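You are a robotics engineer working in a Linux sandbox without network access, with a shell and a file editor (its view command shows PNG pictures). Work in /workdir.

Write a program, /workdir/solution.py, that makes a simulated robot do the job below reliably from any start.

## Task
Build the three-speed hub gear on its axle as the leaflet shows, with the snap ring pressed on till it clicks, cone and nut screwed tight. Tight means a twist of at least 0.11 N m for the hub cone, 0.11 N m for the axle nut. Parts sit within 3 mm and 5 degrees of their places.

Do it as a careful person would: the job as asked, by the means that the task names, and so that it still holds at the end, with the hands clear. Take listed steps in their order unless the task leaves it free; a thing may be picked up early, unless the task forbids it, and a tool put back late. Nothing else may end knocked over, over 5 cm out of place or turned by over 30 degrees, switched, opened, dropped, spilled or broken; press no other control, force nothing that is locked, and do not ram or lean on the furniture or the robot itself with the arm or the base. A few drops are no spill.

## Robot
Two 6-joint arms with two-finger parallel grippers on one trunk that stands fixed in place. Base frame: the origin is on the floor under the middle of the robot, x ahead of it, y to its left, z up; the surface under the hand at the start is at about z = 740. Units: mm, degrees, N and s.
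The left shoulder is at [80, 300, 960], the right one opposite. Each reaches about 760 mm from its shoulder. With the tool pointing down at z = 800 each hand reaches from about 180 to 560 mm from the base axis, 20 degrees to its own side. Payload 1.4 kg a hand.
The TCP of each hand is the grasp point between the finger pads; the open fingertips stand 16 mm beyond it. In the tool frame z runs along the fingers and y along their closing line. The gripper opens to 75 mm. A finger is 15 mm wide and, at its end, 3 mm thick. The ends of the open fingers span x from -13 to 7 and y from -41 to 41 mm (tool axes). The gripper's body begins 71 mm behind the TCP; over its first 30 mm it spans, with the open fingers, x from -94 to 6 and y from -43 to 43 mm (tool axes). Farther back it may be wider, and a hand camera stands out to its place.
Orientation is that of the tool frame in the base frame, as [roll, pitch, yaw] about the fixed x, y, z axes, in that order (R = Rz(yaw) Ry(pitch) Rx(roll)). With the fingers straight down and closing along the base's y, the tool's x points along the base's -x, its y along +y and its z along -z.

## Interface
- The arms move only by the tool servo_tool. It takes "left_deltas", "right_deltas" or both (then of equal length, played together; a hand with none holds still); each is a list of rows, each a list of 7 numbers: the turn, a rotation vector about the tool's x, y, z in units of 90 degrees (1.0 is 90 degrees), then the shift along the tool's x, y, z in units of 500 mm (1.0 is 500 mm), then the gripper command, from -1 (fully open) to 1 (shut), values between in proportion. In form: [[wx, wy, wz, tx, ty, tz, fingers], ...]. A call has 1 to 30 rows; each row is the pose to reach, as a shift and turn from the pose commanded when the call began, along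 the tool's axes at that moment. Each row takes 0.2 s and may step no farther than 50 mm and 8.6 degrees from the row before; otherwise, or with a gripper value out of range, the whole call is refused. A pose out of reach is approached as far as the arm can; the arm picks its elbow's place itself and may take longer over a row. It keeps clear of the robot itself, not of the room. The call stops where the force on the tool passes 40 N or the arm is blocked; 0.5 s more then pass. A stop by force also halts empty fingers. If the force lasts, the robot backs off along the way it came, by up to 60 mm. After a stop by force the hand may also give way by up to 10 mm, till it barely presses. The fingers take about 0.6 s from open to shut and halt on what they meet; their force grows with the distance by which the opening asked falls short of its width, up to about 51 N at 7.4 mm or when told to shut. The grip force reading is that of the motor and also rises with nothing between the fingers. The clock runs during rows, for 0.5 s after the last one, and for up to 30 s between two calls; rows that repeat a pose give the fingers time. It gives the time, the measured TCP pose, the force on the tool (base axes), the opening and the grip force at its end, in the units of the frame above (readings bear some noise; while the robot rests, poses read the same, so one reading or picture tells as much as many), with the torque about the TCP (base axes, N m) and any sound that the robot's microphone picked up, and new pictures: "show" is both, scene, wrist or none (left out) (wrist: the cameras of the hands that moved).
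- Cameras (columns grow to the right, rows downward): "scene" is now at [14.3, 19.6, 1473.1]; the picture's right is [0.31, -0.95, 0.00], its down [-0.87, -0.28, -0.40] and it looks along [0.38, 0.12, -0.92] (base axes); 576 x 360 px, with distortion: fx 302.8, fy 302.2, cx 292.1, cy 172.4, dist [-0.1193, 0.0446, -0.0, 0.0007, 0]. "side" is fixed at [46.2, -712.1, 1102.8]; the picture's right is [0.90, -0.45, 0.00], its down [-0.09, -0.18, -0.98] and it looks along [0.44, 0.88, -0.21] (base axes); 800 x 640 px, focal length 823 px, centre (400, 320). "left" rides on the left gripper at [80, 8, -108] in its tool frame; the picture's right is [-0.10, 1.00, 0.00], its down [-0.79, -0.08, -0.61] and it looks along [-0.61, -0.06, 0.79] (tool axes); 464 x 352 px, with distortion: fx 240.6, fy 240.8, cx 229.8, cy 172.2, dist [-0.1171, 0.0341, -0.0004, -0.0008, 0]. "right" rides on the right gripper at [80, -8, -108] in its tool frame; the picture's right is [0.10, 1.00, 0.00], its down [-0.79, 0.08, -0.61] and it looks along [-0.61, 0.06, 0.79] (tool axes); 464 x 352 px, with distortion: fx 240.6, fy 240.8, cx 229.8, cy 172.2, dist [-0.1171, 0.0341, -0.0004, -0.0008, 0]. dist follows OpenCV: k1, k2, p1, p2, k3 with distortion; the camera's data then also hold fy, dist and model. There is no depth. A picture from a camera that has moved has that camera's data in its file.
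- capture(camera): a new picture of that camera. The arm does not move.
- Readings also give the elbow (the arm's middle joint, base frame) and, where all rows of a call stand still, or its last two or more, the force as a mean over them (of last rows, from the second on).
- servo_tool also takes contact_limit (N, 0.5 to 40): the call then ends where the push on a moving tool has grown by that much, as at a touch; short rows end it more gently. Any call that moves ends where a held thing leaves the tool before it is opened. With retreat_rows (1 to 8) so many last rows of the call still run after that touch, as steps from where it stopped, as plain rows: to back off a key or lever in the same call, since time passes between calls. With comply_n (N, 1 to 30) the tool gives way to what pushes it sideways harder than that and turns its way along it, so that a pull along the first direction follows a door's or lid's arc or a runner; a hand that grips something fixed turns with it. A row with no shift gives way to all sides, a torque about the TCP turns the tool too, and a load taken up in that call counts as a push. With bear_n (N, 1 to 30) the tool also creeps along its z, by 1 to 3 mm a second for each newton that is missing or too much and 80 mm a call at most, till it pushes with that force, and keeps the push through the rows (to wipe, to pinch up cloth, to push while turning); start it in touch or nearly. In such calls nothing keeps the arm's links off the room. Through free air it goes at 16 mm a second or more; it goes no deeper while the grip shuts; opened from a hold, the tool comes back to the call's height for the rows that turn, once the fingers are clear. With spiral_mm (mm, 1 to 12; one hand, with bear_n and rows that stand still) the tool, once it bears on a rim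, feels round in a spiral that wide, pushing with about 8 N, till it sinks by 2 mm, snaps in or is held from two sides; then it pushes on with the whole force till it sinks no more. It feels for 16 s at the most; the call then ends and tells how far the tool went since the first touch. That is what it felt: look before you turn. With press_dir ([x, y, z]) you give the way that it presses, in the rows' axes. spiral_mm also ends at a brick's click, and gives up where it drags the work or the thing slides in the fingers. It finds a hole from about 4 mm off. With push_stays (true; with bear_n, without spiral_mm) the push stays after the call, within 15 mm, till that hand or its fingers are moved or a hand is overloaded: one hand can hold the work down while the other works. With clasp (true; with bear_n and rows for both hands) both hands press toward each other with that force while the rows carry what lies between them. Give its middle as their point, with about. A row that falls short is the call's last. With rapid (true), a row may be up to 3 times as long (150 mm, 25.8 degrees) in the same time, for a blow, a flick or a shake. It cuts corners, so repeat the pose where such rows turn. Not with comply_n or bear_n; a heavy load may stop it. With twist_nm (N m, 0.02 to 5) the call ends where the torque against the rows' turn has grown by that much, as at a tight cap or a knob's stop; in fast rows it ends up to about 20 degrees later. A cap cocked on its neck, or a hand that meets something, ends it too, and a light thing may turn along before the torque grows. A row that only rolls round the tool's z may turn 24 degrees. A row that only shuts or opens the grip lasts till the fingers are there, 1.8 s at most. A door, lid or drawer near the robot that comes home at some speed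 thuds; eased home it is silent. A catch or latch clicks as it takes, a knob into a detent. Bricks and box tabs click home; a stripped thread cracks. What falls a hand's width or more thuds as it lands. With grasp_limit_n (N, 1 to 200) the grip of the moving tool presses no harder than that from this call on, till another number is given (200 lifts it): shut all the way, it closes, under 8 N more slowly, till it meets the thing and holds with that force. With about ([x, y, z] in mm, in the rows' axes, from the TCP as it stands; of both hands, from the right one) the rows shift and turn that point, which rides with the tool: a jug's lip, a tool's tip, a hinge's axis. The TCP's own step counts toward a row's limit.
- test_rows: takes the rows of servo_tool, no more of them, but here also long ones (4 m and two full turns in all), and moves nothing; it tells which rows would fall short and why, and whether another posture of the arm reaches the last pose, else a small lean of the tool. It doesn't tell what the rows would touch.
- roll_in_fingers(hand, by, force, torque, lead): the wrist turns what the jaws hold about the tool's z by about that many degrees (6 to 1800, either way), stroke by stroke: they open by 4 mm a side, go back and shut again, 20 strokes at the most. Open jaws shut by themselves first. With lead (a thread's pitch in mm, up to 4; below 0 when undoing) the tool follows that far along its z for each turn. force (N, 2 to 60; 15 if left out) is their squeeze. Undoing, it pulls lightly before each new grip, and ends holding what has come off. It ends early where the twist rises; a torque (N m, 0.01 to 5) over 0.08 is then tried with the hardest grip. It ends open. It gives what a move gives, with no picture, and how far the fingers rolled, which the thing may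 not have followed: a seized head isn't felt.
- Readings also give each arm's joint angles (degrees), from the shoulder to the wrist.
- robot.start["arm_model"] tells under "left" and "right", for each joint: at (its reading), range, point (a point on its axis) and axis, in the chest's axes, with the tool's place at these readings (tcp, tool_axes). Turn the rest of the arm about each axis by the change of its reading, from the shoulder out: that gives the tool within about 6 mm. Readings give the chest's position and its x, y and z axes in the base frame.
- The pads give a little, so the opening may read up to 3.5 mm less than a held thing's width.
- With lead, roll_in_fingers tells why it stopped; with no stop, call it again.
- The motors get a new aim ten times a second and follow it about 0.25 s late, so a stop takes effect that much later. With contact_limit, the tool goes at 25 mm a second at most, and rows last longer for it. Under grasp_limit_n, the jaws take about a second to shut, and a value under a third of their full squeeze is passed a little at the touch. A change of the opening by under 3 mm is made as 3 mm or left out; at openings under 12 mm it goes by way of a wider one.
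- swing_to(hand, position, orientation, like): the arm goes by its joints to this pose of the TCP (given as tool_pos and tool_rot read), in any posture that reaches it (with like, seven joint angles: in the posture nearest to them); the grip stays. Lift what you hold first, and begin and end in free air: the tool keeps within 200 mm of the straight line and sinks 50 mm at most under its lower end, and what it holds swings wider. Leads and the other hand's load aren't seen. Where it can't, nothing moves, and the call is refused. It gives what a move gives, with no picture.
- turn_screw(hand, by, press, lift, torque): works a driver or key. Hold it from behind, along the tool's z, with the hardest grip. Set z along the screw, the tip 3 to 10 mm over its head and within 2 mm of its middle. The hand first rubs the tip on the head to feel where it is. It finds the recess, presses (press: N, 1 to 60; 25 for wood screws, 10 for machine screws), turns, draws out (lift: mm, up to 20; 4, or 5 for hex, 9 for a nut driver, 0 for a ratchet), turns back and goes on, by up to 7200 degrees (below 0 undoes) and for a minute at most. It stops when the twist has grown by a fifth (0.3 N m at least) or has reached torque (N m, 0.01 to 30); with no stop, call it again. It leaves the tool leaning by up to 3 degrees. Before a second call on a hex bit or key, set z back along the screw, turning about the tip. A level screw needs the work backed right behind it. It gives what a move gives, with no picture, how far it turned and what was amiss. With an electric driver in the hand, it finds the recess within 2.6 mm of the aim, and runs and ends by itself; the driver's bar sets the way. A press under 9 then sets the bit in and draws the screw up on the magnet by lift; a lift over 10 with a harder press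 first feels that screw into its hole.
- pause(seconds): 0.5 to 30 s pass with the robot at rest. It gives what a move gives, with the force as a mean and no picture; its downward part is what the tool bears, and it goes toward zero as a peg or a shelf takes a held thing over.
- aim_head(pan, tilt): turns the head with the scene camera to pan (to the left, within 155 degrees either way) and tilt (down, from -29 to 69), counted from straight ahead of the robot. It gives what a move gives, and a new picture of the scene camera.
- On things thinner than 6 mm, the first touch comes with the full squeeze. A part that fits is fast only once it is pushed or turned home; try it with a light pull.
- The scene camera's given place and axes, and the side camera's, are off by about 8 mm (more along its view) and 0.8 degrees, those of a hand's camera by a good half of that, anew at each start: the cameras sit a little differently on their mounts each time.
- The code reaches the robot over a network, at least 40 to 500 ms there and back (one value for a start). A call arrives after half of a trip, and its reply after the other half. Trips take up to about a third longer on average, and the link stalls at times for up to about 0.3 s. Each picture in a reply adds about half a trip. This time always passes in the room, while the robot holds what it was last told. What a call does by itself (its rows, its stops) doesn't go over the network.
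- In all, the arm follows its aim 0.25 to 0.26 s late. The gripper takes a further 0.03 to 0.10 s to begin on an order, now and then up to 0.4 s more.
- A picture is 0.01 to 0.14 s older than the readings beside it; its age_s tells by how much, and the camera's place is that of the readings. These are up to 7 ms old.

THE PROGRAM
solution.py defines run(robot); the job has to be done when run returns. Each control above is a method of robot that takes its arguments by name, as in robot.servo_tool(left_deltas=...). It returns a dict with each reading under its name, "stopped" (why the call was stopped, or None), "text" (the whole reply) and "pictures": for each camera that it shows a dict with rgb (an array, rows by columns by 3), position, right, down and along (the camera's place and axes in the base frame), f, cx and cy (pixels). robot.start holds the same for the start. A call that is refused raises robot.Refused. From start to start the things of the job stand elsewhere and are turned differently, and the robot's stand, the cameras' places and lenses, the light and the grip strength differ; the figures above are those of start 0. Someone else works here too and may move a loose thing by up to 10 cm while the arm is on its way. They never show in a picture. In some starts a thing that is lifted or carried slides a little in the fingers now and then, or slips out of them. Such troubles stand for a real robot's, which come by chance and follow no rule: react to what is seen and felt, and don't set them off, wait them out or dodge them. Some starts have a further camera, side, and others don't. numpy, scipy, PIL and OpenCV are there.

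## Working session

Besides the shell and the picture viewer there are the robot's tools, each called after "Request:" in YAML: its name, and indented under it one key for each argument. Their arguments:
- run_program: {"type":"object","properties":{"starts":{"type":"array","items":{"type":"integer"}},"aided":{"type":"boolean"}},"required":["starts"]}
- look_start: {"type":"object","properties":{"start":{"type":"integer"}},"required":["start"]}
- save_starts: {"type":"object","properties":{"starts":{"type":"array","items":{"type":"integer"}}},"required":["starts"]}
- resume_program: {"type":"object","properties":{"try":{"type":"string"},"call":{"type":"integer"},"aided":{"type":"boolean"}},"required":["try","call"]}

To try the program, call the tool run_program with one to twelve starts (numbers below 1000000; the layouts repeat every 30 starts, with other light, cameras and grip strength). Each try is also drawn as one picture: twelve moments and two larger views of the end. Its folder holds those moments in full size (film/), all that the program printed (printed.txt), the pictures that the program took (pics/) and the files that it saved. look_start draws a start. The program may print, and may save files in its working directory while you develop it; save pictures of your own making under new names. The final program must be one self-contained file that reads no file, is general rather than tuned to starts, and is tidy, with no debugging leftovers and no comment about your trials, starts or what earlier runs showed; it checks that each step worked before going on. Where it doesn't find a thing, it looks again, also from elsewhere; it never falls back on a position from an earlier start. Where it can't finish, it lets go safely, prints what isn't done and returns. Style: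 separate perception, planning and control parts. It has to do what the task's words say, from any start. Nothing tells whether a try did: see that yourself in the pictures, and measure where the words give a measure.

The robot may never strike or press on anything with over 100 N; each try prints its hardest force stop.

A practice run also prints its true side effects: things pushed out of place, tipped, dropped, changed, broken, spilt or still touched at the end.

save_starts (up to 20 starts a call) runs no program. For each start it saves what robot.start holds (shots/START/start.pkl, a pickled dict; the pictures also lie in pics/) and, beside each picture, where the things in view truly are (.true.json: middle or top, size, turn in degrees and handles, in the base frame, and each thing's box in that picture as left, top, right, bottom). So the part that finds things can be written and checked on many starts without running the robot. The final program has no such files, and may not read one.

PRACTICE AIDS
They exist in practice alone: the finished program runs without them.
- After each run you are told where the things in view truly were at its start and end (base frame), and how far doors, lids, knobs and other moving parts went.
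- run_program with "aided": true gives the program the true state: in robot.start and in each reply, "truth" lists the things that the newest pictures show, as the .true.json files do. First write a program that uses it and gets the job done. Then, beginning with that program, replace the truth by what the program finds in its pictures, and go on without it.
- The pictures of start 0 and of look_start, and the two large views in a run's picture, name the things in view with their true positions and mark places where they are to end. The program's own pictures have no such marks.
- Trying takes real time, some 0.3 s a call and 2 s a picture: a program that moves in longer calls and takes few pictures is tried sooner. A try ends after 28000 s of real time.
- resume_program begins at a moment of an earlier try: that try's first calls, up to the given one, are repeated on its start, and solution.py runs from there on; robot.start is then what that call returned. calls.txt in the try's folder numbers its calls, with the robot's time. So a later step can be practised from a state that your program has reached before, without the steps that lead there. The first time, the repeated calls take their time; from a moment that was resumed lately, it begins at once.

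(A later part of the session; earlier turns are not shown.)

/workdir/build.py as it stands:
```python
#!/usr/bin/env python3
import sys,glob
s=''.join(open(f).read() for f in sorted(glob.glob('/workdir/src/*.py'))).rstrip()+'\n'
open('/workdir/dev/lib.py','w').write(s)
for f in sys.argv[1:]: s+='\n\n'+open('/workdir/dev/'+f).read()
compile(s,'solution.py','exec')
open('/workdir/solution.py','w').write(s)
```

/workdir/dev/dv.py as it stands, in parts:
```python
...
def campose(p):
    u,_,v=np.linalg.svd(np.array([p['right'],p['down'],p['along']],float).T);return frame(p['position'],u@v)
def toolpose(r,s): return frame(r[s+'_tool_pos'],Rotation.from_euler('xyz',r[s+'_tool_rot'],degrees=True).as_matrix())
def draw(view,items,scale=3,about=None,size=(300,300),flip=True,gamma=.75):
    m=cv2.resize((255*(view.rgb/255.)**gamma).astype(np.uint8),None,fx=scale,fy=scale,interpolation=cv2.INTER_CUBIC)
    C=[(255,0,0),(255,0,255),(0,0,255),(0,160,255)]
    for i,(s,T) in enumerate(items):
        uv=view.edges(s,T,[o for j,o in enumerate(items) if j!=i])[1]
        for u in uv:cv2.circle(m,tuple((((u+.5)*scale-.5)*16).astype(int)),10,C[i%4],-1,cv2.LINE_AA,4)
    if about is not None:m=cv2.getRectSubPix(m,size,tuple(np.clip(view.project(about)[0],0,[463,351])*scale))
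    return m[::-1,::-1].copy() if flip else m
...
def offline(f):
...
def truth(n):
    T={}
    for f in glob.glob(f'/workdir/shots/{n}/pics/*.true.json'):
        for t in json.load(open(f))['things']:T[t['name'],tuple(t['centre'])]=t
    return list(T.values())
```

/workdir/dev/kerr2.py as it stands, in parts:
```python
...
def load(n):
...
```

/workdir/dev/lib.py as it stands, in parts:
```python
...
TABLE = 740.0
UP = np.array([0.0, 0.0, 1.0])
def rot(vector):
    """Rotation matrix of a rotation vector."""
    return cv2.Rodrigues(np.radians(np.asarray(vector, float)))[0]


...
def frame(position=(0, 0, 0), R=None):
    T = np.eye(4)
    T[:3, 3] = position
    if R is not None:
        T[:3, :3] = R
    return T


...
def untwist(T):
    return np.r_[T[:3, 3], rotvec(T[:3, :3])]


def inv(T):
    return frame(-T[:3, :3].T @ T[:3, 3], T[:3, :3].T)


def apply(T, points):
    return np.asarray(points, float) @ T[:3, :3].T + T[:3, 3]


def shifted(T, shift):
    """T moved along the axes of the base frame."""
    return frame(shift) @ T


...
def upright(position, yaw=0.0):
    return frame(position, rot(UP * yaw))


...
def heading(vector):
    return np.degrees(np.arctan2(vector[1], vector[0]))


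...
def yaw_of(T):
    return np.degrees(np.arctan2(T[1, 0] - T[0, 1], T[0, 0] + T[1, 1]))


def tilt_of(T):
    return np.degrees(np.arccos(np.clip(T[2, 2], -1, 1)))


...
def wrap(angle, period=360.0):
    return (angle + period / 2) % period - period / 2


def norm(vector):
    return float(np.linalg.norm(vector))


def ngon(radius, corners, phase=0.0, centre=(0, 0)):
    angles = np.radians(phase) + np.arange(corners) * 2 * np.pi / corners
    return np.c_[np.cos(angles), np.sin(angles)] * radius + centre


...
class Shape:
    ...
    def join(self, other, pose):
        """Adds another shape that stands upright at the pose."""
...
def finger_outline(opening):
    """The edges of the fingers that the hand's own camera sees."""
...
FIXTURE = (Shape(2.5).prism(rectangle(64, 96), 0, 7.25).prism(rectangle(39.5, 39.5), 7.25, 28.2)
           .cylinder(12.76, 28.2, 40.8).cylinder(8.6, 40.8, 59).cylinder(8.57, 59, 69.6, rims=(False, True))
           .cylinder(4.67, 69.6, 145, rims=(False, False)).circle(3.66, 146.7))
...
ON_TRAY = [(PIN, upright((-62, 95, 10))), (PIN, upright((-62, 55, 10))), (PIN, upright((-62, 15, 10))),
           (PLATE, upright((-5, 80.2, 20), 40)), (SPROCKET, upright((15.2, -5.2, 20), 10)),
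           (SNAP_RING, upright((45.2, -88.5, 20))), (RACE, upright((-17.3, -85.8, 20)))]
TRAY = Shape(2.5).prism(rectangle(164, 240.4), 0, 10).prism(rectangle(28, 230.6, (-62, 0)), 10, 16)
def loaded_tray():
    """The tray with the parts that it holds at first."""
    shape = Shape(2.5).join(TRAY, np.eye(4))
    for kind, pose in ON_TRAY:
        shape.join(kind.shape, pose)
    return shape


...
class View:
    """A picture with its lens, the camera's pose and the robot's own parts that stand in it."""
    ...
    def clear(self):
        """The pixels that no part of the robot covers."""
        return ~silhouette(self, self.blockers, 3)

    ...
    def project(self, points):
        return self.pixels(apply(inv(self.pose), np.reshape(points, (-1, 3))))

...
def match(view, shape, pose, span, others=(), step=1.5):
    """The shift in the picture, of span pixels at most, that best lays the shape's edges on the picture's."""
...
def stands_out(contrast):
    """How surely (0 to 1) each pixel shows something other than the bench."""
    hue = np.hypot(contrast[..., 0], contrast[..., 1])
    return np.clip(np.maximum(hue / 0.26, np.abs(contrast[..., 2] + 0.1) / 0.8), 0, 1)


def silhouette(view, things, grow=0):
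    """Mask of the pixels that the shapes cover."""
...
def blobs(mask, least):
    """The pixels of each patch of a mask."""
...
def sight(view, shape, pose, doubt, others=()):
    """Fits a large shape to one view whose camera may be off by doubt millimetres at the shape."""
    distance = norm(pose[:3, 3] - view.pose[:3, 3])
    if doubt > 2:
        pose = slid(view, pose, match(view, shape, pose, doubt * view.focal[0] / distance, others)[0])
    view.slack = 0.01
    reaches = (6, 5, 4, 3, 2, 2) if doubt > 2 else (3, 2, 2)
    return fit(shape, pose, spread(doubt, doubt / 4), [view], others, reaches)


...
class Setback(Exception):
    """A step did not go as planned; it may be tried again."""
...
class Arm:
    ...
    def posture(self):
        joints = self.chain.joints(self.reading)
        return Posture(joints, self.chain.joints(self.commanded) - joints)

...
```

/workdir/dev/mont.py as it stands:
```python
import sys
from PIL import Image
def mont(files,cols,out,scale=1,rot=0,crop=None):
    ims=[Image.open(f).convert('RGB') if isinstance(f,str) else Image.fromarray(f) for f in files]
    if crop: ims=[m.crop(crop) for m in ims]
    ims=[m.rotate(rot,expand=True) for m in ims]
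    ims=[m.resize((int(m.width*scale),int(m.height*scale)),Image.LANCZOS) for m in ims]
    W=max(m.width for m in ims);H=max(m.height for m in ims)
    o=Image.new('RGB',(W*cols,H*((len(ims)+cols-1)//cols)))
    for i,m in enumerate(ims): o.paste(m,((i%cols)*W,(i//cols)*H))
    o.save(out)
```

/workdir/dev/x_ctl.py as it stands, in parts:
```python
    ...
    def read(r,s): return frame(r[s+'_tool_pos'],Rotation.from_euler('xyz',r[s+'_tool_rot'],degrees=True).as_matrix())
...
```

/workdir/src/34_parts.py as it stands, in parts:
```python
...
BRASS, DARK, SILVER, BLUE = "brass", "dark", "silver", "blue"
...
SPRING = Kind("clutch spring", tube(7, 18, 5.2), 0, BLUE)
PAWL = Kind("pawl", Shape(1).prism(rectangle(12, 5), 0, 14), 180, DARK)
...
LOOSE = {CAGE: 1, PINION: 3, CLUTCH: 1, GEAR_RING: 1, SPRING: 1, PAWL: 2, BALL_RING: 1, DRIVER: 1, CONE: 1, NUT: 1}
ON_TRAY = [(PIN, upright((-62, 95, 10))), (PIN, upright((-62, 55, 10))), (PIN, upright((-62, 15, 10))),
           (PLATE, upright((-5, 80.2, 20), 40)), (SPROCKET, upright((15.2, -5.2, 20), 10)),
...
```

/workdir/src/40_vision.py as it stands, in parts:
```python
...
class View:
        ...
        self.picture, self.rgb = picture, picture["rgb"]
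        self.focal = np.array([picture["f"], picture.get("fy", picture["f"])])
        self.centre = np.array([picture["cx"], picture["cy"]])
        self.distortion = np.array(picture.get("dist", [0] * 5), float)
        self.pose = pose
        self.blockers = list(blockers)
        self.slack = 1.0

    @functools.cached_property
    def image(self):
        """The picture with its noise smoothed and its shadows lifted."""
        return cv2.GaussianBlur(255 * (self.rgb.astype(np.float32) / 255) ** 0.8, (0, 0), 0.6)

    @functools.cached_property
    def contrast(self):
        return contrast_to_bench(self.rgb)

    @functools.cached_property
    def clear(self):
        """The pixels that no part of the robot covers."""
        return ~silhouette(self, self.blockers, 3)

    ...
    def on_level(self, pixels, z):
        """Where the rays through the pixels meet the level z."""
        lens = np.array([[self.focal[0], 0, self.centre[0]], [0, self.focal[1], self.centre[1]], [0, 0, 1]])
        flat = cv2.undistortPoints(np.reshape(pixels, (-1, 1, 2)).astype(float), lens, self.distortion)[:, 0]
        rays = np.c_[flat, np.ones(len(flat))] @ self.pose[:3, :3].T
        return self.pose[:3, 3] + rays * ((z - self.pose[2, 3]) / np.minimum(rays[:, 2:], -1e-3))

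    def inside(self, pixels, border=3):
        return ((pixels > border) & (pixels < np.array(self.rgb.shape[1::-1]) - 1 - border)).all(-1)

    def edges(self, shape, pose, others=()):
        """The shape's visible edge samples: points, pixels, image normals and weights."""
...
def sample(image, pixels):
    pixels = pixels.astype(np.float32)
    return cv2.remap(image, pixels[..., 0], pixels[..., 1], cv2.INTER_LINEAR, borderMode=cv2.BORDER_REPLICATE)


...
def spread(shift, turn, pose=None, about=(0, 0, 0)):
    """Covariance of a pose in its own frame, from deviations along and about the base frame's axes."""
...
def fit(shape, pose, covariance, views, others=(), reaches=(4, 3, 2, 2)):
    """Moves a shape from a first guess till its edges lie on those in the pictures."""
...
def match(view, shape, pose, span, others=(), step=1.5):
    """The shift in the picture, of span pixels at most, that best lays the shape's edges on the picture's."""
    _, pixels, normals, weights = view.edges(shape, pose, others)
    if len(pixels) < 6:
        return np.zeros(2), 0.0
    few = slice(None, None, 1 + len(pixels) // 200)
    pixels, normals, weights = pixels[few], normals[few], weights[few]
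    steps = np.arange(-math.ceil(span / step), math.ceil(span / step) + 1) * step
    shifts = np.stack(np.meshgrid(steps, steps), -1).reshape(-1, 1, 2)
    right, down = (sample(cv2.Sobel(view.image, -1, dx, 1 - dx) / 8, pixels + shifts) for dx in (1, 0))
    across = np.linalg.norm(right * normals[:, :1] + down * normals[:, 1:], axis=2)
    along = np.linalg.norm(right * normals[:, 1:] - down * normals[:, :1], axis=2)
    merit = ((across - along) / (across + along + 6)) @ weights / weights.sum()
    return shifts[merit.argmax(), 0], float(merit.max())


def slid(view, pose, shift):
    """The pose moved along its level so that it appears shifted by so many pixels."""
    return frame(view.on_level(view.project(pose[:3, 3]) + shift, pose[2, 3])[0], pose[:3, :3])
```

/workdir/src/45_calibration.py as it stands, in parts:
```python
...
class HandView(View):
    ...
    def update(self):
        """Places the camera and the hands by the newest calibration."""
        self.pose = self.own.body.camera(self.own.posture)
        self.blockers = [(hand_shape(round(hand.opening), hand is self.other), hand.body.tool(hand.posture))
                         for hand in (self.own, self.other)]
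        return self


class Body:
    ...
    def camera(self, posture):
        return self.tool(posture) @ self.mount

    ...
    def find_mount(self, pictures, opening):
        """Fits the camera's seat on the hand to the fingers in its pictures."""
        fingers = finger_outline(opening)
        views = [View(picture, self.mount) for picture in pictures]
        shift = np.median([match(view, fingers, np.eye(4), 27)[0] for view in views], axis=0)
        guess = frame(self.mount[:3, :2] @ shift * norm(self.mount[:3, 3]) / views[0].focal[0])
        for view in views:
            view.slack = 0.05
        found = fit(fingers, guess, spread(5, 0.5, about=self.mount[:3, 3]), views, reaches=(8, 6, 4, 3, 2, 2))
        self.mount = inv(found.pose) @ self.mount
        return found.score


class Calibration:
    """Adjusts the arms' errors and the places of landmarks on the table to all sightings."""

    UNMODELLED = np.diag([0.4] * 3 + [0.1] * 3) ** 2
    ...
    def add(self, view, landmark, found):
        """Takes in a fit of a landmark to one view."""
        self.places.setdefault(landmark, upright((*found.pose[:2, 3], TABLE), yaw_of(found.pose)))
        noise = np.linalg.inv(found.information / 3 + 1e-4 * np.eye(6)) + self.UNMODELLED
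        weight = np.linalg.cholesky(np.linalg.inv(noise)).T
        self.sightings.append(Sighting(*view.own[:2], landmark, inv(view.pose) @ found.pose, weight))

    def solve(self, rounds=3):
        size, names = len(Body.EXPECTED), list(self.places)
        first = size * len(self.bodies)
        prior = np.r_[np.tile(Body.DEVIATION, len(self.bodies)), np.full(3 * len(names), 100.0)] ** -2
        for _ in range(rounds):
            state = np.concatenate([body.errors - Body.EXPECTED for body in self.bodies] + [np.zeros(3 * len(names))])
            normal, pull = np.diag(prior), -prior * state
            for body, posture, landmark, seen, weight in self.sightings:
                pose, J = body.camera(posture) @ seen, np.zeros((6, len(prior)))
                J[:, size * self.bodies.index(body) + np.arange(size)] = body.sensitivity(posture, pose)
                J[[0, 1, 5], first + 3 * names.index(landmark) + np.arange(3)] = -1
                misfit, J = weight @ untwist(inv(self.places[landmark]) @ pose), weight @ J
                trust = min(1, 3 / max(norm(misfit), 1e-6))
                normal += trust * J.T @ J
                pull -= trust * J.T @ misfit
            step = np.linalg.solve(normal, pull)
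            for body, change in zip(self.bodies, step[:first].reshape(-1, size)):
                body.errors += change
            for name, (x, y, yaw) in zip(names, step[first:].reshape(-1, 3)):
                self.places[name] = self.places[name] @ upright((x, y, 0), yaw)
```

```bash
cd /workdir/dev; cat > t2.py <<'EOF'
from dv import *
ims=[]
for n in(7,20):
    st,B,mk=offline(f'../runs/014_start{n}/log.pkl');V=mk();m0=inv(toolpose(st,'right'))@campose(st['pictures']['right'])
    print(untwist(inv(m0)@B['right'].mount))
    for v in V[13:25:2]:print(match(View(v.picture,m0),finger_outline(75),np.eye(4),27),end=' ')
    v=View(V[20].picture,B['right'].mount);ims.append(draw(v,[(finger_outline(75),np.eye(4))],2))
mont(ims,2,'../pics/a.png',.8)
EOF
rm -f ../pics/a.png; python t2.py
```

```text
[-3.36 -6.35 -7.37 -1.75  1.89  0.84]
(array([-4.5,  7.5]), 0.31498626261069) (array([-4.5,  7.5]), 0.2924459551167701) (array([-4.5,  7.5]), 0.2542713906854151) (array([-4.5,  7.5]), 0.25137345537458156) (array([-4.5,  7.5]), 0.26266555517346146) (array([-4.5,  7.5]), 0.3097685957092054) [ 4.95  1.19  6.34  0.38 -0.09 -0.39]
(array([-4.5,  3. ]), 0.3085298616568921) (array([-6.,  0.]), 0.33082102893422327) (array([-6. , -1.5]), 0.2698926841216484) (array([-13.5,  -6. ]), 0.352427244832833) (array([-12. ,  -7.5]), 0.29618165610857744) (array([-6. , -1.5]), 0.3451348936631618) 
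```

View /workdir/pics/a.png

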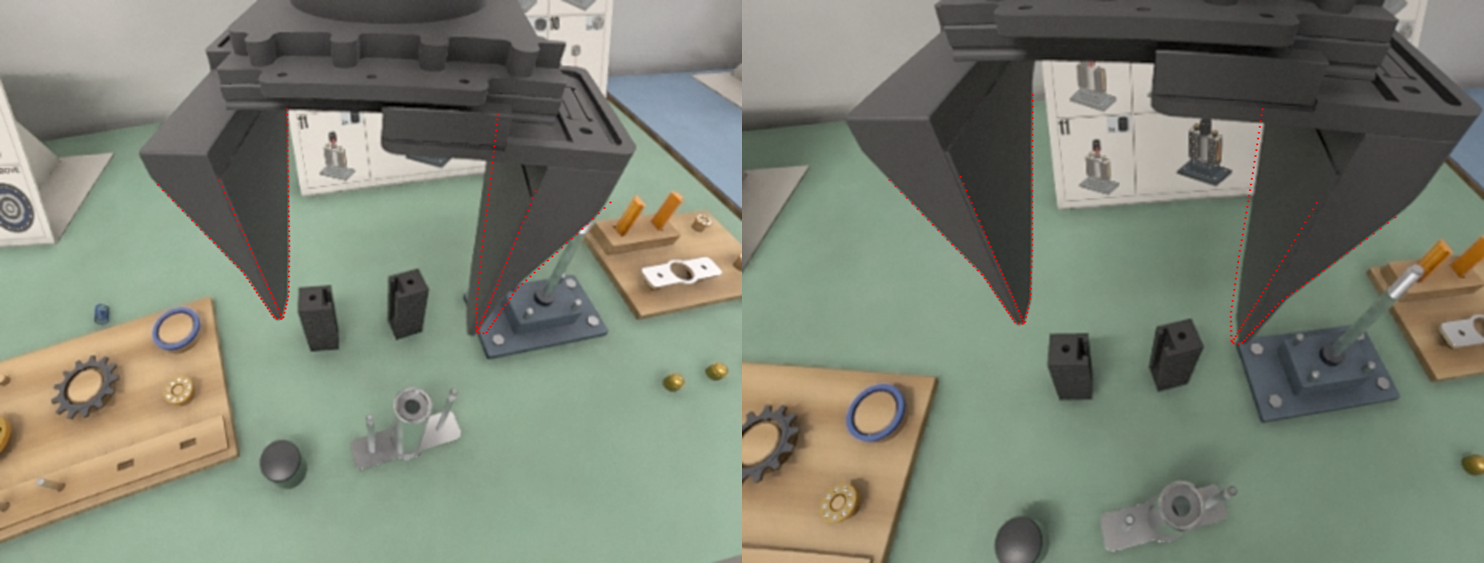

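```bash
cd /workdir; python - <<'EOF'
p='/workdir/src/45_calibration.py';s=open(p).read()
a=s.index('        shift = np.median([match(view, fingers');b=s.index('        self.mount = inv(found.pose)')
s=s[:a]+'''        for view in views:
            view.slack = 0.05
        fits = []
        for depth in range(-18, 19, 6):
            guess = frame(self.mount[:3, 2] * depth)
            shift = np.median([match(view, fingers, guess, 33, step=2)[0] for view in views], axis=0)
            guess = shifted(guess, self.mount[:3, :2] @ shift * (norm(self.mount[:3, 3]) + depth) / views[0].focal[0])
            fits.append(fit(fingers, guess, spread(5, 0.5, about=self.mount[:3, 3]), views, reaches=(8, 6, 4, 3, 2, 2)))
        found = max(fits, key=lambda found: found.score)
'''+s[b:]
open(p,'w').write(s)
p='/workdir/src/40_vision.py';s=open(p).read()
s=s.replace('''    @functools.cached_property
    def contrast(self):''','''    @functools.cached_property
    def slopes(self):
        return [cv2.Sobel(self.image, -1, dx, 1 - dx) / 8 for dx in (1, 0)]

    @functools.cached_property
    def contrast(self):''')
s=s.replace("(sample(cv2.Sobel(view.image, -1, dx, 1 - dx) / 8, pixels + shifts) for dx in (1, 0))","(sample(slope, pixels + shifts) for slope in view.slopes)")
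open(p,'w').write(s)
EOF
cat > src/47_finding.py <<'EOF'
# ---------------------------------------------------------------------------
# Perception: finding things on the bench
# ---------------------------------------------------------------------------

def enclosing(points):
    """Middle, length, width and heading of the least rectangle round points on the bench."""
    middle, (length, width), yaw = cv2.minAreaRect(points[:, :2].astype(np.float32))
    return (np.r_[middle, TABLE], length, width, yaw) if length > width else (np.r_[middle, TABLE], width, length, yaw + 90)


def sight(view, shape, pose, doubt, others=()):
    """Fits a large shape to one view whose camera may be off by doubt millimetres at the shape."""
    distance = norm(pose[:3, 3] - view.pose[:3, 3])
    if doubt > 2:
        pose = slid(view, pose, match(view, shape, pose, doubt * view.focal[0] / distance, others)[0])
    view.slack = 0.01
    reaches = (6, 5, 4, 3, 2, 2) if doubt > 2 else (3, 2, 2)
    return fit(shape, pose, spread(doubt, doubt / 4), [view], others, reaches)


def is_steel_blue(contrast):
    return (contrast[..., 1] > 0.13) & (contrast[..., 1] > contrast[..., 0] + 0.03) & (contrast[..., 2] < -0.15)


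def is_wood(contrast):
    return (contrast[..., 0] > 0.25) & (contrast[..., 1] < 0.05)


def find_fixture(views):
    """The view and the fit that show best the fixture on which most views agree."""
    found = []
    for view in views:
        for pixels in blobs(is_steel_blue(view.contrast) & view.clear, 300):
            middle, length, width, yaw = enclosing(view.on_level(pixels[::5], TABLE + 7))
            if 70 < length < 145 and 45 < width < 115:
                guesses = [upright(middle, yaw + turn) for turn in range(0, 180, 10)]
                guess = max(guesses, key=lambda pose: match(view, FIXTURE, pose, 12, step=3)[1])
                found.append((view, sight(view, FIXTURE, guess, 12)))
    merits = np.array([max(0, one.score - 0.6) * one.samples for _, one in found])
    if not merits.any():
        raise Setback("the axle was not found")
    places = np.array([one.pose[:2, 3] for _, one in found])
    agreed = (np.linalg.norm(places[:, None] - places, axis=2) < 60) @ merits
    return found[np.argmax(merits * (agreed > 0.6 * agreed.max()))]


class Grid:
    """Cells that cover the bench within the arms' reach."""

    STEP = 4.0
    CELLS = np.stack(np.meshgrid(np.arange(60, 860, STEP), np.arange(-760, 760, STEP), indexing="ij"), -1)

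    @classmethod
    def votes(cls, views, masks, z):
        """For each cell at the level z, how many views have it in their mask, and how many see it at all."""
        coarse = cv2.resize(cls.CELLS, None, fx=0.2, fy=0.2, interpolation=cv2.INTER_AREA)
        points = np.c_[coarse.reshape(-1, 2), np.full(coarse.size // 2, z)]
        counts = np.zeros((*cls.CELLS.shape[:2], 2))
        for view, mask in zip(views, masks):
            seen = apply(inv(view.pose), points)
            pixels = np.where(seen[:, 2:] > 0.45 * np.linalg.norm(seen, axis=1)[:, None], view.pixels(seen), -1e4)
            pixels = cv2.resize(pixels.reshape(coarse.shape), cls.CELLS.shape[1::-1])
            both = np.dstack([mask & view.clear, view.clear]).astype(np.float32)
            counts += sample(both, pixels) * view.inside(pixels)[..., None]
        return counts[..., 0], counts[..., 1]

    @classmethod
    def points(cls, pixels):
        return cls.CELLS[pixels[:, 1], pixels[:, 0]]


def find_tray(views, shape):
    """The pose of the wooden tray that holds this job's flat parts."""
    wood, seen = Grid.votes(views, [is_wood(view.contrast) for view in views], TABLE + 10)
    best, pose = 0.0, None
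    for cells in blobs(cv2.morphologyEx(np.uint8(wood > 0.5 * seen + 0.3), cv2.MORPH_OPEN, np.ones((5, 5))), 1200):
        middle, length, width, yaw = enclosing(Grid.points(cells))
        if length < 330 and width < 260:
            near = sorted(views, key=lambda view: -len(view.edges(TRAY, upright(middle, yaw + 90))[0]))[:4]
            for guess in upright(middle, yaw + 90), upright(middle, yaw - 90):
                for one in (sight(view, shape, guess, 15) for view in near):
                    if one.score * one.samples > best and one.score > 0.3:
                        best, pose = one.score * one.samples, upright((*one.pose[:2, 3], TABLE), yaw_of(one.pose))
    if pose is None:
        raise Setback("the tray was not found")
    return pose


def calibrate_on(calibration, views, landmark, shape, doubts, least):
    """Adds the sightings of a landmark to the calibration, view by view."""
    left = list(views)
    for doubt in doubts:
        for view in list(left):
            place = calibration.places[landmark]
            if len(view.update().edges(shape, place)[0]) > 120:
                found = sight(view, shape, place, doubt)
                if found.score > least and found.samples > 100:
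                    calibration.add(view, landmark, found)
                    calibration.solve(2)
                    left.remove(view)
    for view in views:
        view.update()


EOF
./build.py; cat > dev/t1.py <<'EOF'
from dv import *
import time
for n in map(int,sys.argv[1:]):
    t=time.time();st,B,mk=offline(f'../runs/014_start{n}/log.pkl');V=mk();t0=time.time()-t
    cal=Calibration(list(B.values()));v,f=find_fixture(V);cal.add(v,'fix',f);cal.solve()
    calibrate_on(cal,[u for u in V if u is not v],'fix',FIXTURE,(40,25,8),.55);v.update();t1=time.time()-t;n1=len(cal.sightings)
    LT=loaded_tray();cal.places['tray']=find_tray(V,LT);t2=time.time()-t
    calibrate_on(cal,V,'tray',LT,(10,5),.4)
    R=np.array([untwist(inv(cal.places[s.landmark])@s.body.camera(s.posture)@s.seen) for s in cal.sightings])
    T={t['name']:t for t in truth(n)}['cage plate']
    print(n,[round(b.mscore,2) for b in B.values()],np.round([t0,t1,t2,time.time()-t],1),n1,len(R),'rms',np.sqrt((R*R).mean(0)),'plate err',(cal.places['tray']@ON_TRAY[3][1])[:2,3]-T['centre'][:2],round(wrap(yaw_of(cal.places['tray'])-50-T['yaw']),1))
    for v in V:
        for k in('image','slopes','contrast','clear'):v.__dict__.pop(k,None)
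    pickle.dump((cal,V),open(f'/tmp/cal{n}.pkl','wb'))
EOF
cd dev; export OMP_NUM_THREADS=1; (python t1.py 0 3 7 8 & python t1.py 20 25 26 28; wait)
```

```text
0 [0.68, 0.71] [1.7 4.  4.7 5.7] 11 29 rms [1.07 1.39 1.81 0.7  0.63 0.32] plate err [-4.89 -5.35] -1.0
3 [0.72, 0.69] [1.4 3.6 4.3 5.2] 13 28 rms [2.72 4.03 4.63 1.05 1.01 0.68] plate err [ -1.45 -17.59] -2.8
7 [0.75, 0.7] [1.4 3.4 4.2 5.1] 12 29 rms [2.36 1.66 2.67 1.36 0.76 0.45] plate err [ 0.12 10.33] 1.2
8 [0.73, 0.71] [1.4 3.  3.4 4. ] 10 20 rms [2.05 2.39 2.21 0.77 1.03 0.7 ] plate err [7.47 7.91] 0.6
20 [0.73, 0.72] [1.7 4.1 4.8 5.7] 12 29 rms [1.08 1.29 1.36 0.61 0.71 0.31] plate err [-0.03  1.61] 0.9
25 [0.73, 0.69] [1.4 3.9 4.7 5.6] 11 28 rms [1.22 2.91 2.08 0.71 0.78 0.41] plate err [-4.06  5.38] -0.2
26 [0.73, 0.76] [1.4 3.3 4.1 4.8] 11 25 rms [0.95 1.18 1.5  0.48 0.48 0.16] plate err [-11.88   1.34] -0.8
28 [0.7, 0.67] [1.4 3.7 4.7 5.6] 13 31 rms [1.53 1.47 2.53 0.94 1.55 0.31] plate err [-5.53 -6.19] -1.3
```

```bash
cd /workdir/dev; cat > t2.py <<'EOF'
from dv import *
cal,V=pickle.load(open('/tmp/cal3.pkl','rb'))
for s in cal.sightings:
    r=untwist(inv(cal.places[s.landmark])@s.body.camera(s.posture)@s.seen);i=[k for k,v in enumerate(V) if np.array_equal(v.own.posture.joints,s.posture.joints)][0]
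    print(i,s.landmark,r.round(1),round(norm(s.weight@r),1),round(norm(s.seen[:3,3])))
for b in cal.bodies:print(b.errors)
EOF
python t2.py; cat kerr2.py | head -60; cat truecam.py
```

```text
12 fix [ 0.5  0.4  0.  -0.  -0.6  0.1] 3.0 310
2 fix [ 12.9 -20.7  22.7  -5.    4.1   3.4] 15.3 441
3 fix [-1.   1.1 -0.1  0.   1.   0.5] 1.7 476
4 fix [ 2.8 -0.6  3.9 -0.8 -1.5  0.3] 2.5 415
5 fix [ 0.2  0.5 -0.3  0.1 -0.8 -0.2] 2.8 377
6 fix [ 0.7 -1.3  1.2 -0.1 -0.5 -0.1] 1.9 450
11 fix [ 0.  -0.1  0.4  0.1 -0.2 -0.1] 1.2 397
14 fix [ 0.6 -0.8 -0.2  0.6 -0.7  0. ] 2.6 452
15 fix [ 1.3 -0.7  1.9  0.5 -1.4  0.1] 3.7 397
17 fix [ 1.9 -0.3  2.7 -0.8 -1.   0.1] 4.0 398
18 fix [ 0.5  0.8  2.9 -0.3 -1.  -0. ] 4.2 330
19 fix [ 0.4  2.4  4.3  0.8 -1.1 -0.1] 3.6 357
24 fix [ 0.4 -1.   0.1 -0.2 -0.3 -0.2] 2.8 309
2 tray [-0.1 -1.6 -1.3 -0.3  0.1  0.3] 2.7 622
4 tray [ 0.3  0.1  0.8 -0.2  0.3 -0. ] 2.1 490
5 tray [ 0.1 -1.2 -1.1 -0.5 -0.2  0. ] 2.0 503
6 tray [ 0.8 -0.9 -0.5 -0.5 -0.1  0.1] 2.8 624
11 tray [ 0.1 -1.  -0.8 -0.3  0.2 -0. ] 1.9 576
12 tray [ 0.5 -1.8 -2.1 -0.4 -0.   0.1] 3.2 429
13 tray [-1.3 -1.4 -0.6 -0.8  0.8 -0.2] 5.0 405
14 tray [-0.4  0.7  0.6 -0.6  0.4 -0.1] 2.8 354
15 tray [-0.4  0.9  0.8 -0.1  0.3  0. ] 2.7 361
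16 tray [-0.2 -0.2 -0.2  0.3  0.5 -0.1] 2.6 427
17 tray [-4.7 -0.1 -0.1 -0.4 -0.   0.1] 4.5 464
18 tray [ 0.9 -0.8 -1.7 -0.   0.4 -0.2] 3.3 375
19 tray [ 0.3 -0.7  0.8 -0.4  0.5 -0.2] 2.5 310
20 tray [-0.7 -0.5  0.1 -1.   0.7 -0.4] 5.5 320
21 tray [ 0.6  0.9 -3.9  0.   0.1  0.6] 4.9 388
[-1.37 -0.86 -0.71 -3.58  3.43 -0.52  0.    0.07  0.06  0.36  0.23  0.4  -0.17  0.04 -0.01  0.02 -0.08  0.13 -1.79  3.18  0.87 -0.67 -0.22 -0.16]
[-1.59  0.09 -0.96  0.73  2.52 -1.77  0.    0.04  0.1   0.04  0.89  0.4  -0.1   0.02 -0.05 -0.12 -0.08  0.04  2.64 -0.58 -2.93  0.04 -0.38 -0.02]
from vis import *
import pickle,sys
from kin import Kin,rpy
from scipy.optimize import least_squares
from scipy.spatial.transform import Rotation as Rot
np.set_printoptions(precision=2,suppress=True,linewidth=200)
d,R=pickle.load(open('fix1.pkl','rb'))
def fkv(k,Q):
    N=len(Q);T=np.tile(np.eye(4),(N,1,1));Ts=[]
    for i in range(6):
        M=np.tile(np.eye(4),(N,1,1));M[:,:3,:3]=Rot.from_rotvec(np.radians(Q[:,i]-k.at[i])[:,None]*k.ax[i]).as_matrix();M[:,:3,3]=k.pt[i]-M[:,:3,:3]@k.pt[i]
        T=T@M;Ts.append(T)
    return T@frame(k.p0,k.R0),Ts
def grav(k,Q):
    T,Ts=fkv(k,Q);coms=[k.pt[0],(k.pt[1]+k.pt[2])/2,(k.pt[2]+k.pt[3])/2,(k.pt[3]+k.pt[4])/2,k.pt[5],k.pt[5]+[0,0,-45]];ms=[.1,1.47,.98,.47,.4,.7]
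    C=[t[:,:3,:3]@c+t[:,:3,3] for t,c in zip(Ts,coms)];out=[]
    for i in range(6):
        a=Ts[i][:,:3,:3]@k.ax[i];p=Ts[i][:,:3,:3]@k.pt[i]+Ts[i][:,:3,3]
        out.append(sum((np.cross(C[j]-p,[0,0,-9.81e-3*ms[j]])*a).sum(1) for j in range(i,6)))
    return np.array(out).T
def tw(E): return np.c_[E[:,:3,3],np.degrees(Rot.from_matrix(E[:,:3,:3]).as_rotvec())]
def load(n):
  s,L=pickle.load(open(f'../runs/008_start{n}/log.pkl','rb'));A={}
  for side in('left','right'):
    k=Kin(s,side);O=[]
    for m,i,T,H,q,c in R:
        if m==n and L[i]['side']==side and q>.6:
            r=L[i]['r'];tool=frame(r[side+'_tool_pos'],rpy(r[side+'_tool_rot']));v=View(r['pictures'][side])
            qq=k.ik(tool[:3,3],tool[:3,:3],np.array(r[side+'_joint angles'])[k.idx])[0]
            qc=k.ik(*L[i]['cmd'],qq)[0]
            O.append((qq,tool,inv(tool)@v.T,T,np.linalg.cholesky(np.linalg.inv(np.linalg.inv(H+1e-3*np.eye(6))*.25+np.diag([.04]*3+[.0025]*3))).T,qc-qq))
    Q,tool,M,T,W,lag=map(np.array,zip(*O));M=M[0]@twist(tw(inv(M[0])@M).mean(0))
    A[side]=(k,Q,M,T,W,lag,grav(k,Q))
  return A
SIG=dict(off=[3]*6,mount=[5]*3+[.5]*3,flex=[1e-3,.2,.2,.5,.5,.5],back=[.5]*6,gain=[1]*6,base=[2]*3+[.3]*3,tip=[3]*3+[2]*3,sg=[.5]*6,sin=[.5]*6,cos=[.5]*6)
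def solve(A,F,terms,show=False):
    def res(x,raw=False):
        out=[];j=4
        for side,(k,Q,M,T,W,lag,G) in A.items():
            P={t:np.zeros(6) for t in SIG}
            for t in terms:P[t]=x[j:j+6]*SIG[t];j+=6
            dq=P['off']+P['flex']*G+P['back']*np.tanh(lag/.15)+P['gain']*(Q-k.at)/57+P['sg']*np.tanh(G/.05)+P['sin']*np.sin(np.radians(Q)*2)+P['cos']*np.cos(np.radians(Q)*2)
            B=frame(k.pt[0]);C=B@twist(P['base'])@inv(B)@fkv(k,Q+dq)[0]@twist(P['tip'])@M@twist(P['mount'])
            T2=T.copy();T2[:,:3,3]*=1+x[3]/100
            e=tw(np.linalg.inv(C@T2)@upright(x[0],x[1],740,x[2]))
            out.append(e if raw else np.einsum('nij,nj->ni',W,e))
        return np.concatenate(out) if raw else np.r_[np.concatenate(out).ravel(),x[3:]]
    r=least_squares(res,np.r_[F,0,0,np.zeros(12*len(terms))],loss='soft_l1')
    print(terms,'cost %.0f'%r.cost,res(r.x,True).std(0),r.x[:4])
    if show:
        for i,t in enumerate(terms):print('   ',t,r.x[4+6*i:10+6*i]*SIG[t],r.x[4+6*(i+len(terms)):10+6*(i+len(terms))]*SIG[t])
if __name__=='__main__':
  for n,F in((22,(410,80)),(3,(414,-71)),(10,(464,81))):
    A=load(n);print(n)
    for ex in([],['flex'],['back'],['gain'],['base'],['sg']):solve(A,F,['off','mount']+ex)
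    solve(A,F,['off','mount','flex','back','gain','base','sg'],True)
from kin import *
from scipy.optimize import least_squares
def corners(t,mode):
    sx,sy,sz=np.array(t['size'])/2
    if mode=='box': P=np.array([[a*sx,b*sy,c*sz] for a in(-1,1) for b in(-1,1) for c in(-1,1)])
    else:
        a=np.linspace(0,2*np.pi,24,endpoint=False); P=np.r_[np.c_[sx*np.cos(a),sy*np.sin(a),0*a+sz],np.c_[sx*np.cos(a),sy*np.sin(a),0*a-sz]]
    return P@rv([0,0,t['yaw']]).T+t['centre']
def moved(p,x):
    R=camR(p); q=dict(p); R2=R@rv(x[:3]); q['position']=np.array(p['position'])+R@x[3:6]
    q['right'],q['down'],q['along']=R2.T; return q
def truecam(p,things,mode='box'):
    H,W=p['rgb'].shape[:2]
    T=[t for t in things if 'box' in t and not t['tilt']]
    C=[corners(t,mode) for t in T]; B=np.array([t['box'] for t in T],float)
    if len(T)<3: return None
    ok=(B>1)&(B<np.array([W,H,W,H])-2)
    def res(x):
        q=moved(p,x); o=[]
        for c in C:
            uv=project(q,c); o.append(np.r_[uv.min(0),uv.max(0)])
        return (np.array(o)-B)[ok]
    r=least_squares(res,np.zeros(6),loss='soft_l1',f_scale=.7)
    return moved(p,r.x),r.x,r.fun,len(T)
if __name__=='__main__':
    np.set_printoptions(precision=1,suppress=True,linewidth=200)
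    for mode in('box','cyl'):
      for i in range(3):
        s=pickle.load(open(f'../shots/{i}/start.pkl','rb'))
        for c in ('scene','left','right'):
            th=json.load(open(f'../shots/{i}/pics/000_{c}.true.json'))['things']
            o=truecam(s['pictures'][c],th,mode)
            if o: print(mode,i,c,o[1],o[3],np.abs(o[2]).mean().round(2),np.median(np.abs(o[2])).round(2))
```

```bash
cd /workdir; python - <<'EOF'
p='/workdir/src/45_calibration.py';s=open(p).read()
s=s.replace("trust = min(1, 3 / max(norm(misfit), 1e-6))","trust = 1 / (1 + (norm(misfit) / 5) ** 2) if settled else min(1, 3 / max(norm(misfit), 1e-6))")
s=s.replace("def solve(self, rounds=3):","def solve(self, rounds=3, settled=True):")
open(p,'w').write(s)
p='/workdir/src/47_finding.py';s=open(p).read()
s=s.replace("calibration.solve(2)","calibration.solve(2, settled=doubt < 10)")
s+='''def calibrate(bodies, views):
    """Finds the fixture and the tray, and with them the arms' errors."""
    calibration, tray = Calibration(bodies), loaded_tray()
    first, found = find_fixture(views)
    calibration.add(first, FIXTURE, found)
    calibration.solve(settled=False)
    calibrate_on(calibration, [view for view in views if view is not first], FIXTURE, FIXTURE, (40, 25), 0.62)
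    calibration.places[TRAY] = find_tray([view.update() for view in views], tray)
    calibrate_on(calibration, views, TRAY, tray, (12,), 0.45)
    for landmark, shape, least in (FIXTURE, FIXTURE, 0.6), (TRAY, tray, 0.45):
        calibration.sightings = [one for one in calibration.sightings if one.landmark is not landmark]
        calibrate_on(calibration, views, landmark, shape, (5,), least)
    return calibration


'''
open(p,'w').write(s)
EOF
cat > src/48_survey.py <<'EOF'
class Part:
    def __init__(self, kind, pose):
        self.kind, self.pose = kind, pose

    @property
    def middle(self):
        return apply(self.pose, UP * self.kind.height / 2)

    @property
    def body(self):
        return self.kind.shape, self.pose


def resting_poses(kind, foot):
    """The ways in which a part may rest on a spot."""
    poses = [upright(foot, yaw) for yaw in np.arange(0, kind.period or 1, 22.5 if kind.radius < 15 else 20)]
    if kind in LYING:
        lying = frame(UP * LYING[kind], rot((90, 0, 0))) @ frame(-UP * kind.height / 2)
        poses += [upright(foot, yaw) @ lying for yaw in np.arange(0, 180, 22.5)]
    return poses


def colour_match(colour, contrast):
    """How well (0 to 1) the mean tints of a patch suit a colour."""
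    red, blue, light = contrast
    margins = {BRASS: [-0.22 - blue], BLUE: [blue - red - 0.2],
               DARK: [-0.33 - light, 0.24 - blue + red, blue + 0.2], SILVER: [light + 0.42, 0.24 - blue + red, blue + 0.15]}
    return float(np.clip(0.65 + 4 * min(margins[colour]), 0.1, 1))


def likeness(view, kind, pose, free, foreign):
    """How well (0 to 1) a part explains the patch that it covers, among the pixels that are free to judge."""
    left, top = np.maximum(view.project(pose[:3, 3])[0].astype(int) - 110, 0)
    window = np.s_[top:top + 220, left:left + 220]
    inside = np.uint8(silhouette(view, [(kind.shape, pose)])[window])
    wider, widest = (cv2.dilate(inside, cv2.getStructuringElement(cv2.MORPH_ELLIPSE, (n, n))) for n in (3, 9))
    within, around = (inside > 0) & free[window], (widest > wider) & free[window]
    if within.sum() < max(4, 0.5 * inside.sum()) or not around.any():
        return None
    filled = min(1, foreign[window][within].mean() / (0.7 if kind.colour == SILVER else 0.92))
    alone = 1 - foreign[window][around].mean()
    return filled ** 2 * alone ** 2 * colour_match(kind.colour, view.contrast[window][within].mean(0))


def identify(spot, width, pictures):
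    """For each kind that could rest on the spot, the part that suits the views best, and how well."""
    near = []
    for view, free, foreign in sorted(pictures, key=lambda one: norm(one[0].pose[:3, 3] - spot)):
        pixel = view.project(spot + 5 * UP)[0]
        if view.inside(pixel, 8) and sample(np.float32(free), pixel + ngon(4, 6)[None]).mean() > 0.45:
            near.append((view, free, foreign))
    near, guesses = near[:4], []
    for kind in LOOSE:
        if near and kind.radius - 7 < width / 2 < kind.radius + 9:
            poses = resting_poses(kind, spot)
            shifts = [[match(view, kind.shape, pose, 8 * view.focal[0] / norm(view.pose[:3, 3] - spot), step=1)
                       for view, _, _ in near] for pose in poses]
            best = np.argmax([sum(merit for _, merit in one) for one in shifts])
            scores, places = [], []
            for (view, free, foreign), (shift, _) in zip(near, shifts[best]):
                view.slack, start = 0.01, slid(view, poses[best], shift)
                found = fit(kind.shape, start, spread((2, 2, 0.1), (0.1, 0.1, 8), start), [view], reaches=(2, 2))
                alike = likeness(view, kind, found.pose, free, foreign)
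                if alike is not None:
                    scores.append(alike * found.score)
                    places.append(found.pose[:3, 3])
            if scores:
                pose = frame(np.average(places, 0, np.square(scores) + 1e-9), poses[best][:3, :3])
                guesses.append((sum(scores) / (len(scores) + 0.3), Part(kind, pose)))
    return guesses


def spots(pictures):
    """Where small things stand on the bench, and how wide they are."""
    groups = []
    for view, free, foreign in pictures:
        for pixels in blobs((foreign > 0.6) & free, 7):
            ground = view.on_level(pixels, TABLE + 5)
            ahead = np.mean(ground, 0) - view.pose[:3, 3]
            depth, width = np.ptp(ground @ rot(UP * heading(ahead)), axis=0)[:2]
            if width < 85 and depth < 150 and norm(ahead) < 620:
                spot = view.on_level(pixels.mean(0), TABLE + np.clip(0.3 * width, 4, 16))[0]
                groups.append([*spot[:2], width, 1 / norm(ahead)])
    groups, found = np.reshape(groups, (-1, 4)), []
    while len(groups):
        close = np.linalg.norm(groups[:, None, :2] - groups[:, :2], axis=2) < 8 + 0.2 * groups[:, 2:3]
        members = close[np.argmax(close @ groups[:, 3])]
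        found.append((np.r_[np.median(groups[members, :2], axis=0), TABLE], np.median(groups[members, 2])))
        groups = groups[~members]
    return found


def find_parts(views, known):
    """Guesses at the loose parts in the views, the best first."""
    pictures = [(view, view.clear & ~silhouette(view, known, 1), np.clip(2.5 * stands_out(view.contrast) - 1, 0, 1))
                for view in views]
    guesses = [guess for spot, width in spots(pictures) for guess in identify(spot, width, pictures)]
    return sorted(guesses, key=lambda guess: -guess[0])


EOF
python - <<'EOF'
p='/workdir/src/34_parts.py';s=open(p).read()
s=s.replace("ON_TRAY = [","LYING = {PAWL: 2.5, SPRING: 7.0}\nON_TRAY = [",1)
open(p,'w').write(s)
EOF
./build.py; cat > dev/t1.py <<'EOF'
from dv import *
import time,os
def load(n,d='014'):
    st,B,mk=offline(f'../runs/{d}_start{n}/log.pkl');V=mk();return calibrate(list(B.values()),V),V
def align(cal,n):
    T={t['name']:t for t in truth(n)}['cage plate'];return cal.places[TRAY]@ON_TRAY[3][1]@inv(upright((*T['centre'][:2],760),T['yaw']+90))
if __name__=='__main__':
  for n in map(int,sys.argv[1:]):
    cal,V=load(n);t=time.time()
    R=np.array([norm(s.weight@untwist(inv(cal.places[s.landmark])@s.body.camera(s.posture)@s.seen)) for s in cal.sightings])
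    G=find_parts(V,[(FIXTURE,cal.places[FIXTURE]),(loaded_tray(),cal.places[TRAY])]);A=align(cal,n)
    o=f'== {n} misfit {np.median(R):.1f} {R.max():.1f} t {time.time()-t:.1f}\n';used=set()
    for T in truth(n):
        if T['name'] in [k.name for k in LOOSE]:
            c=apply(A,T['centre']);g=[(s,p) for s,p in G if norm(p.middle[:2]-c[:2])<20];used|={id(p) for s,p in g}
            r=[(s,p) for s,p in g if p.kind.name==T['name']];w=[(s,p) for s,p in g if p.kind.name!=T['name']]
            o+=f"{T['name'].split()[-1]} "+(f"{r[0][0]:.2f}@{norm(r[0][1].middle[:2]-c[:2]):.0f}"+('L' if tilt_of(r[0][1].pose)>45 else '') if r else 'MISS')+(f"/{w[0][1].kind.name.split()[-1]}{w[0][0]:.2f}" if w else '')+'; '
    print(o,'\n  rest:',' '.join(f"{p.kind.name.split()[-1]}{s:.2f}({p.middle[0]:.0f},{p.middle[1]:.0f})" for s,p in [(s,p) for s,p in G if id(p) not in used and s>.15][:9]))
EOF
cd dev; export OMP_NUM_THREADS=1; (python t1.py 0 3 7 8 & python t1.py 20 25 26 28; wait)
```

```text
== 0 misfit 3.0 8.7 t 16.1
cage 0.59@2/ring0.03; pinion 0.55@2/pawl0.28; pinion 0.49@2/pawl0.36; pinion 0.51@2/pawl0.28; clutch 0.35@2/pinion0.22; ring 0.50@2/driver0.04; spring 0.46@2/pinion0.12; pawl 0.17@1/pinion0.02; pawl 0.21@0L/nut0.10; ring 0.48@1/ring0.12; driver MISS/nut0.08;  
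  rest: nut0.69(366,319) cone0.52(512,225) pinion0.28(337,-803) pawl0.20(339,-813) clutch0.19(509,225)
== 3 misfit 2.9 5.3 t 15.0
cage 0.65@1/ring0.03; pinion 0.49@2/pawl0.34; pinion 0.49@2/pawl0.32; pinion 0.54@4/pawl0.24; clutch 0.39@2/pinion0.23; ring 0.64@3/driver0.04; spring 0.59@2/cone0.05; pawl 0.20@1/pinion0.05; pawl 0.17@1/pinion0.03; ring 0.55@4/ring0.10; driver 0.52@1/ring0.07;  
  rest: nut0.73(425,201) cone0.54(493,-31) pinion0.25(272,-974) clutch0.23(492,-30) pawl0.15(278,-979)
== 7 misfit 3.2 13.1 t 15.1
cage 0.69@6/ring0.03; pinion 0.56@3/pawl0.31; pinion 0.57@7/pawl0.26; pinion 0.55@4/pawl0.25; clutch 0.44@3/pinion0.27; ring 0.21@4/driver0.13; spring 0.56@2L/cone0.08; pawl 0.23@4/pinion0.06; pawl 0.18@1/pinion0.04; ring 0.58@4/ring0.15; driver 0.59@1/ring0.08;  
  rest: nut0.76(378,219) cone0.55(615,218) pinion0.28(424,-739) clutch0.24(612,217)
== 8 misfit 1.8 9.0 t 9.1
cage 0.70@1/ring0.03; pinion 0.46@1/pawl0.35; pinion 0.53@3/pawl0.33; pinion 0.52@1/pawl0.34; clutch 0.40@2/pinion0.24; ring 0.64@1/driver0.05; spring 0.51@0/clutch0.06; pawl 0.01@1L/pinion0.01; pawl 0.16@3/pinion0.05; ring 0.55@2/ring0.08; driver 0.09@8/nut0.07;  
  rest: cone0.59(621,-458) nut0.28(689,-322) clutch0.27(619,-456) pinion0.18(627,-459)
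== 20 misfit 2.8 6.1 t 15.4
cage 0.72@2/ring0.03; pinion 0.58@0/pawl0.27; pinion 0.55@1/pawl0.34; pinion 0.53@1/pawl0.28; clutch 0.42@2/pawl0.17; ring 0.60@2/ring0.04; spring 0.57@2/pinion0.06; pawl 0.26@2/pinion0.06; pawl 0.13@1/pinion0.03; ring 0.50@1/ring0.13; driver MISS/nut0.05;  
  rest: cone0.57(438,400) nut0.46(565,293) pinion0.27(363,-756) pawl0.24(364,-761) clutch0.24(436,400)
== 25 misfit 2.9 8.4 t 17.4
cage 0.52@2/ring0.02; pinion 0.51@4/pawl0.34; pinion 0.44@2/pawl0.27; pinion 0.47@2/pawl0.32; clutch 0.37@3/pawl0.20; ring 0.59@1/driver0.08; spring 0.54@3/nut0.07; pawl 0.00@17/nut0.03; pawl 0.14@1/pinion0.04; ring 0.45@4/ring0.12; driver 0.39@4/nut0.06;  
  rest: nut0.57(515,281) cone0.50(353,382) pinion0.21(356,-799) clutch0.19(352,382) pawl0.15(359,-811)
== 26 misfit 2.9 6.5 t 12.9
cage 0.70@1/ring0.03; pinion 0.54@0/pawl0.29; pinion 0.52@4/pawl0.23; pinion 0.50@3/pawl0.26; clutch 0.40@2/pawl0.22; ring 0.11@9/driver0.14; spring 0.52@3/clutch0.05; pawl 0.22@3/pinion0.04; pawl 0.31@1L/pinion0.19; ring 0.53@2/ring0.12; driver 0.59@0/nut0.06;  
  rest: nut0.61(374,189) cone0.54(404,-130) pinion0.27(339,-1008) clutch0.21(403,-130) pawl0.18(343,-1007)
== 28 misfit 2.7 5.9 t 15.3
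cage 0.69@1/ring0.03; pinion 0.53@0/pawl0.28; pinion 0.49@1/pawl0.29; pinion 0.48@0/pawl0.21; clutch 0.41@1/pinion0.24; ring 0.53@2/driver0.06; spring MISS; pawl 0.13@1/pinion0.02; pawl 0.09@2/nut0.02; ring 0.53@1/ring0.12; driver 0.56@1/nut0.06;  
  rest: nut0.63(559,116) cone0.42(240,363) pinion0.28(285,-864) pawl0.28(285,-869)
```

```bash
cd /workdir/dev; cat > t2.py <<'EOF'
from t1 import *
ims=[]
for n,names in((8,('pawl','sprocket driver')),(0,('pawl','sprocket driver')),(26,('gear ring',)),(28,('clutch spring',)),(25,('pawl',))):
    cal,V=load(n);A=align(cal,n)
    for T in [t for t in truth(n) if t['name'] in names][:1 if n==25 else 3]:
        c=apply(A,T['centre']);k=[k for k in LOOSE if k.name==T['name']][0]
        W=[v for v in sorted(V,key=lambda v:norm(v.pose[:3,3]-c)) if v.inside(v.project(c)[0],8) and v.clear[tuple(v.project(c)[0][::-1].astype(int))]][:3]
        row=[]
        for v in W:
            s=36 if k.radius<10 else 72
            for im in(v.rgb,np.dstack([np.uint8(255*np.clip(2.5*stands_out(v.contrast)-1,0,1))]*3)):
                row.append(cv2.resize(cv2.getRectSubPix(im,(s,s),tuple(v.project(c)[0])),(130,130),interpolation=cv2.INTER_CUBIC)[::-1,::-1])
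        ims+=row+[np.zeros((130,130,3),np.uint8)]*(6-len(row))
mont(ims,12,'../pics/a.png')
EOF
rm -f ../pics/a.png; python t2.py
```

```text
(no output)
```

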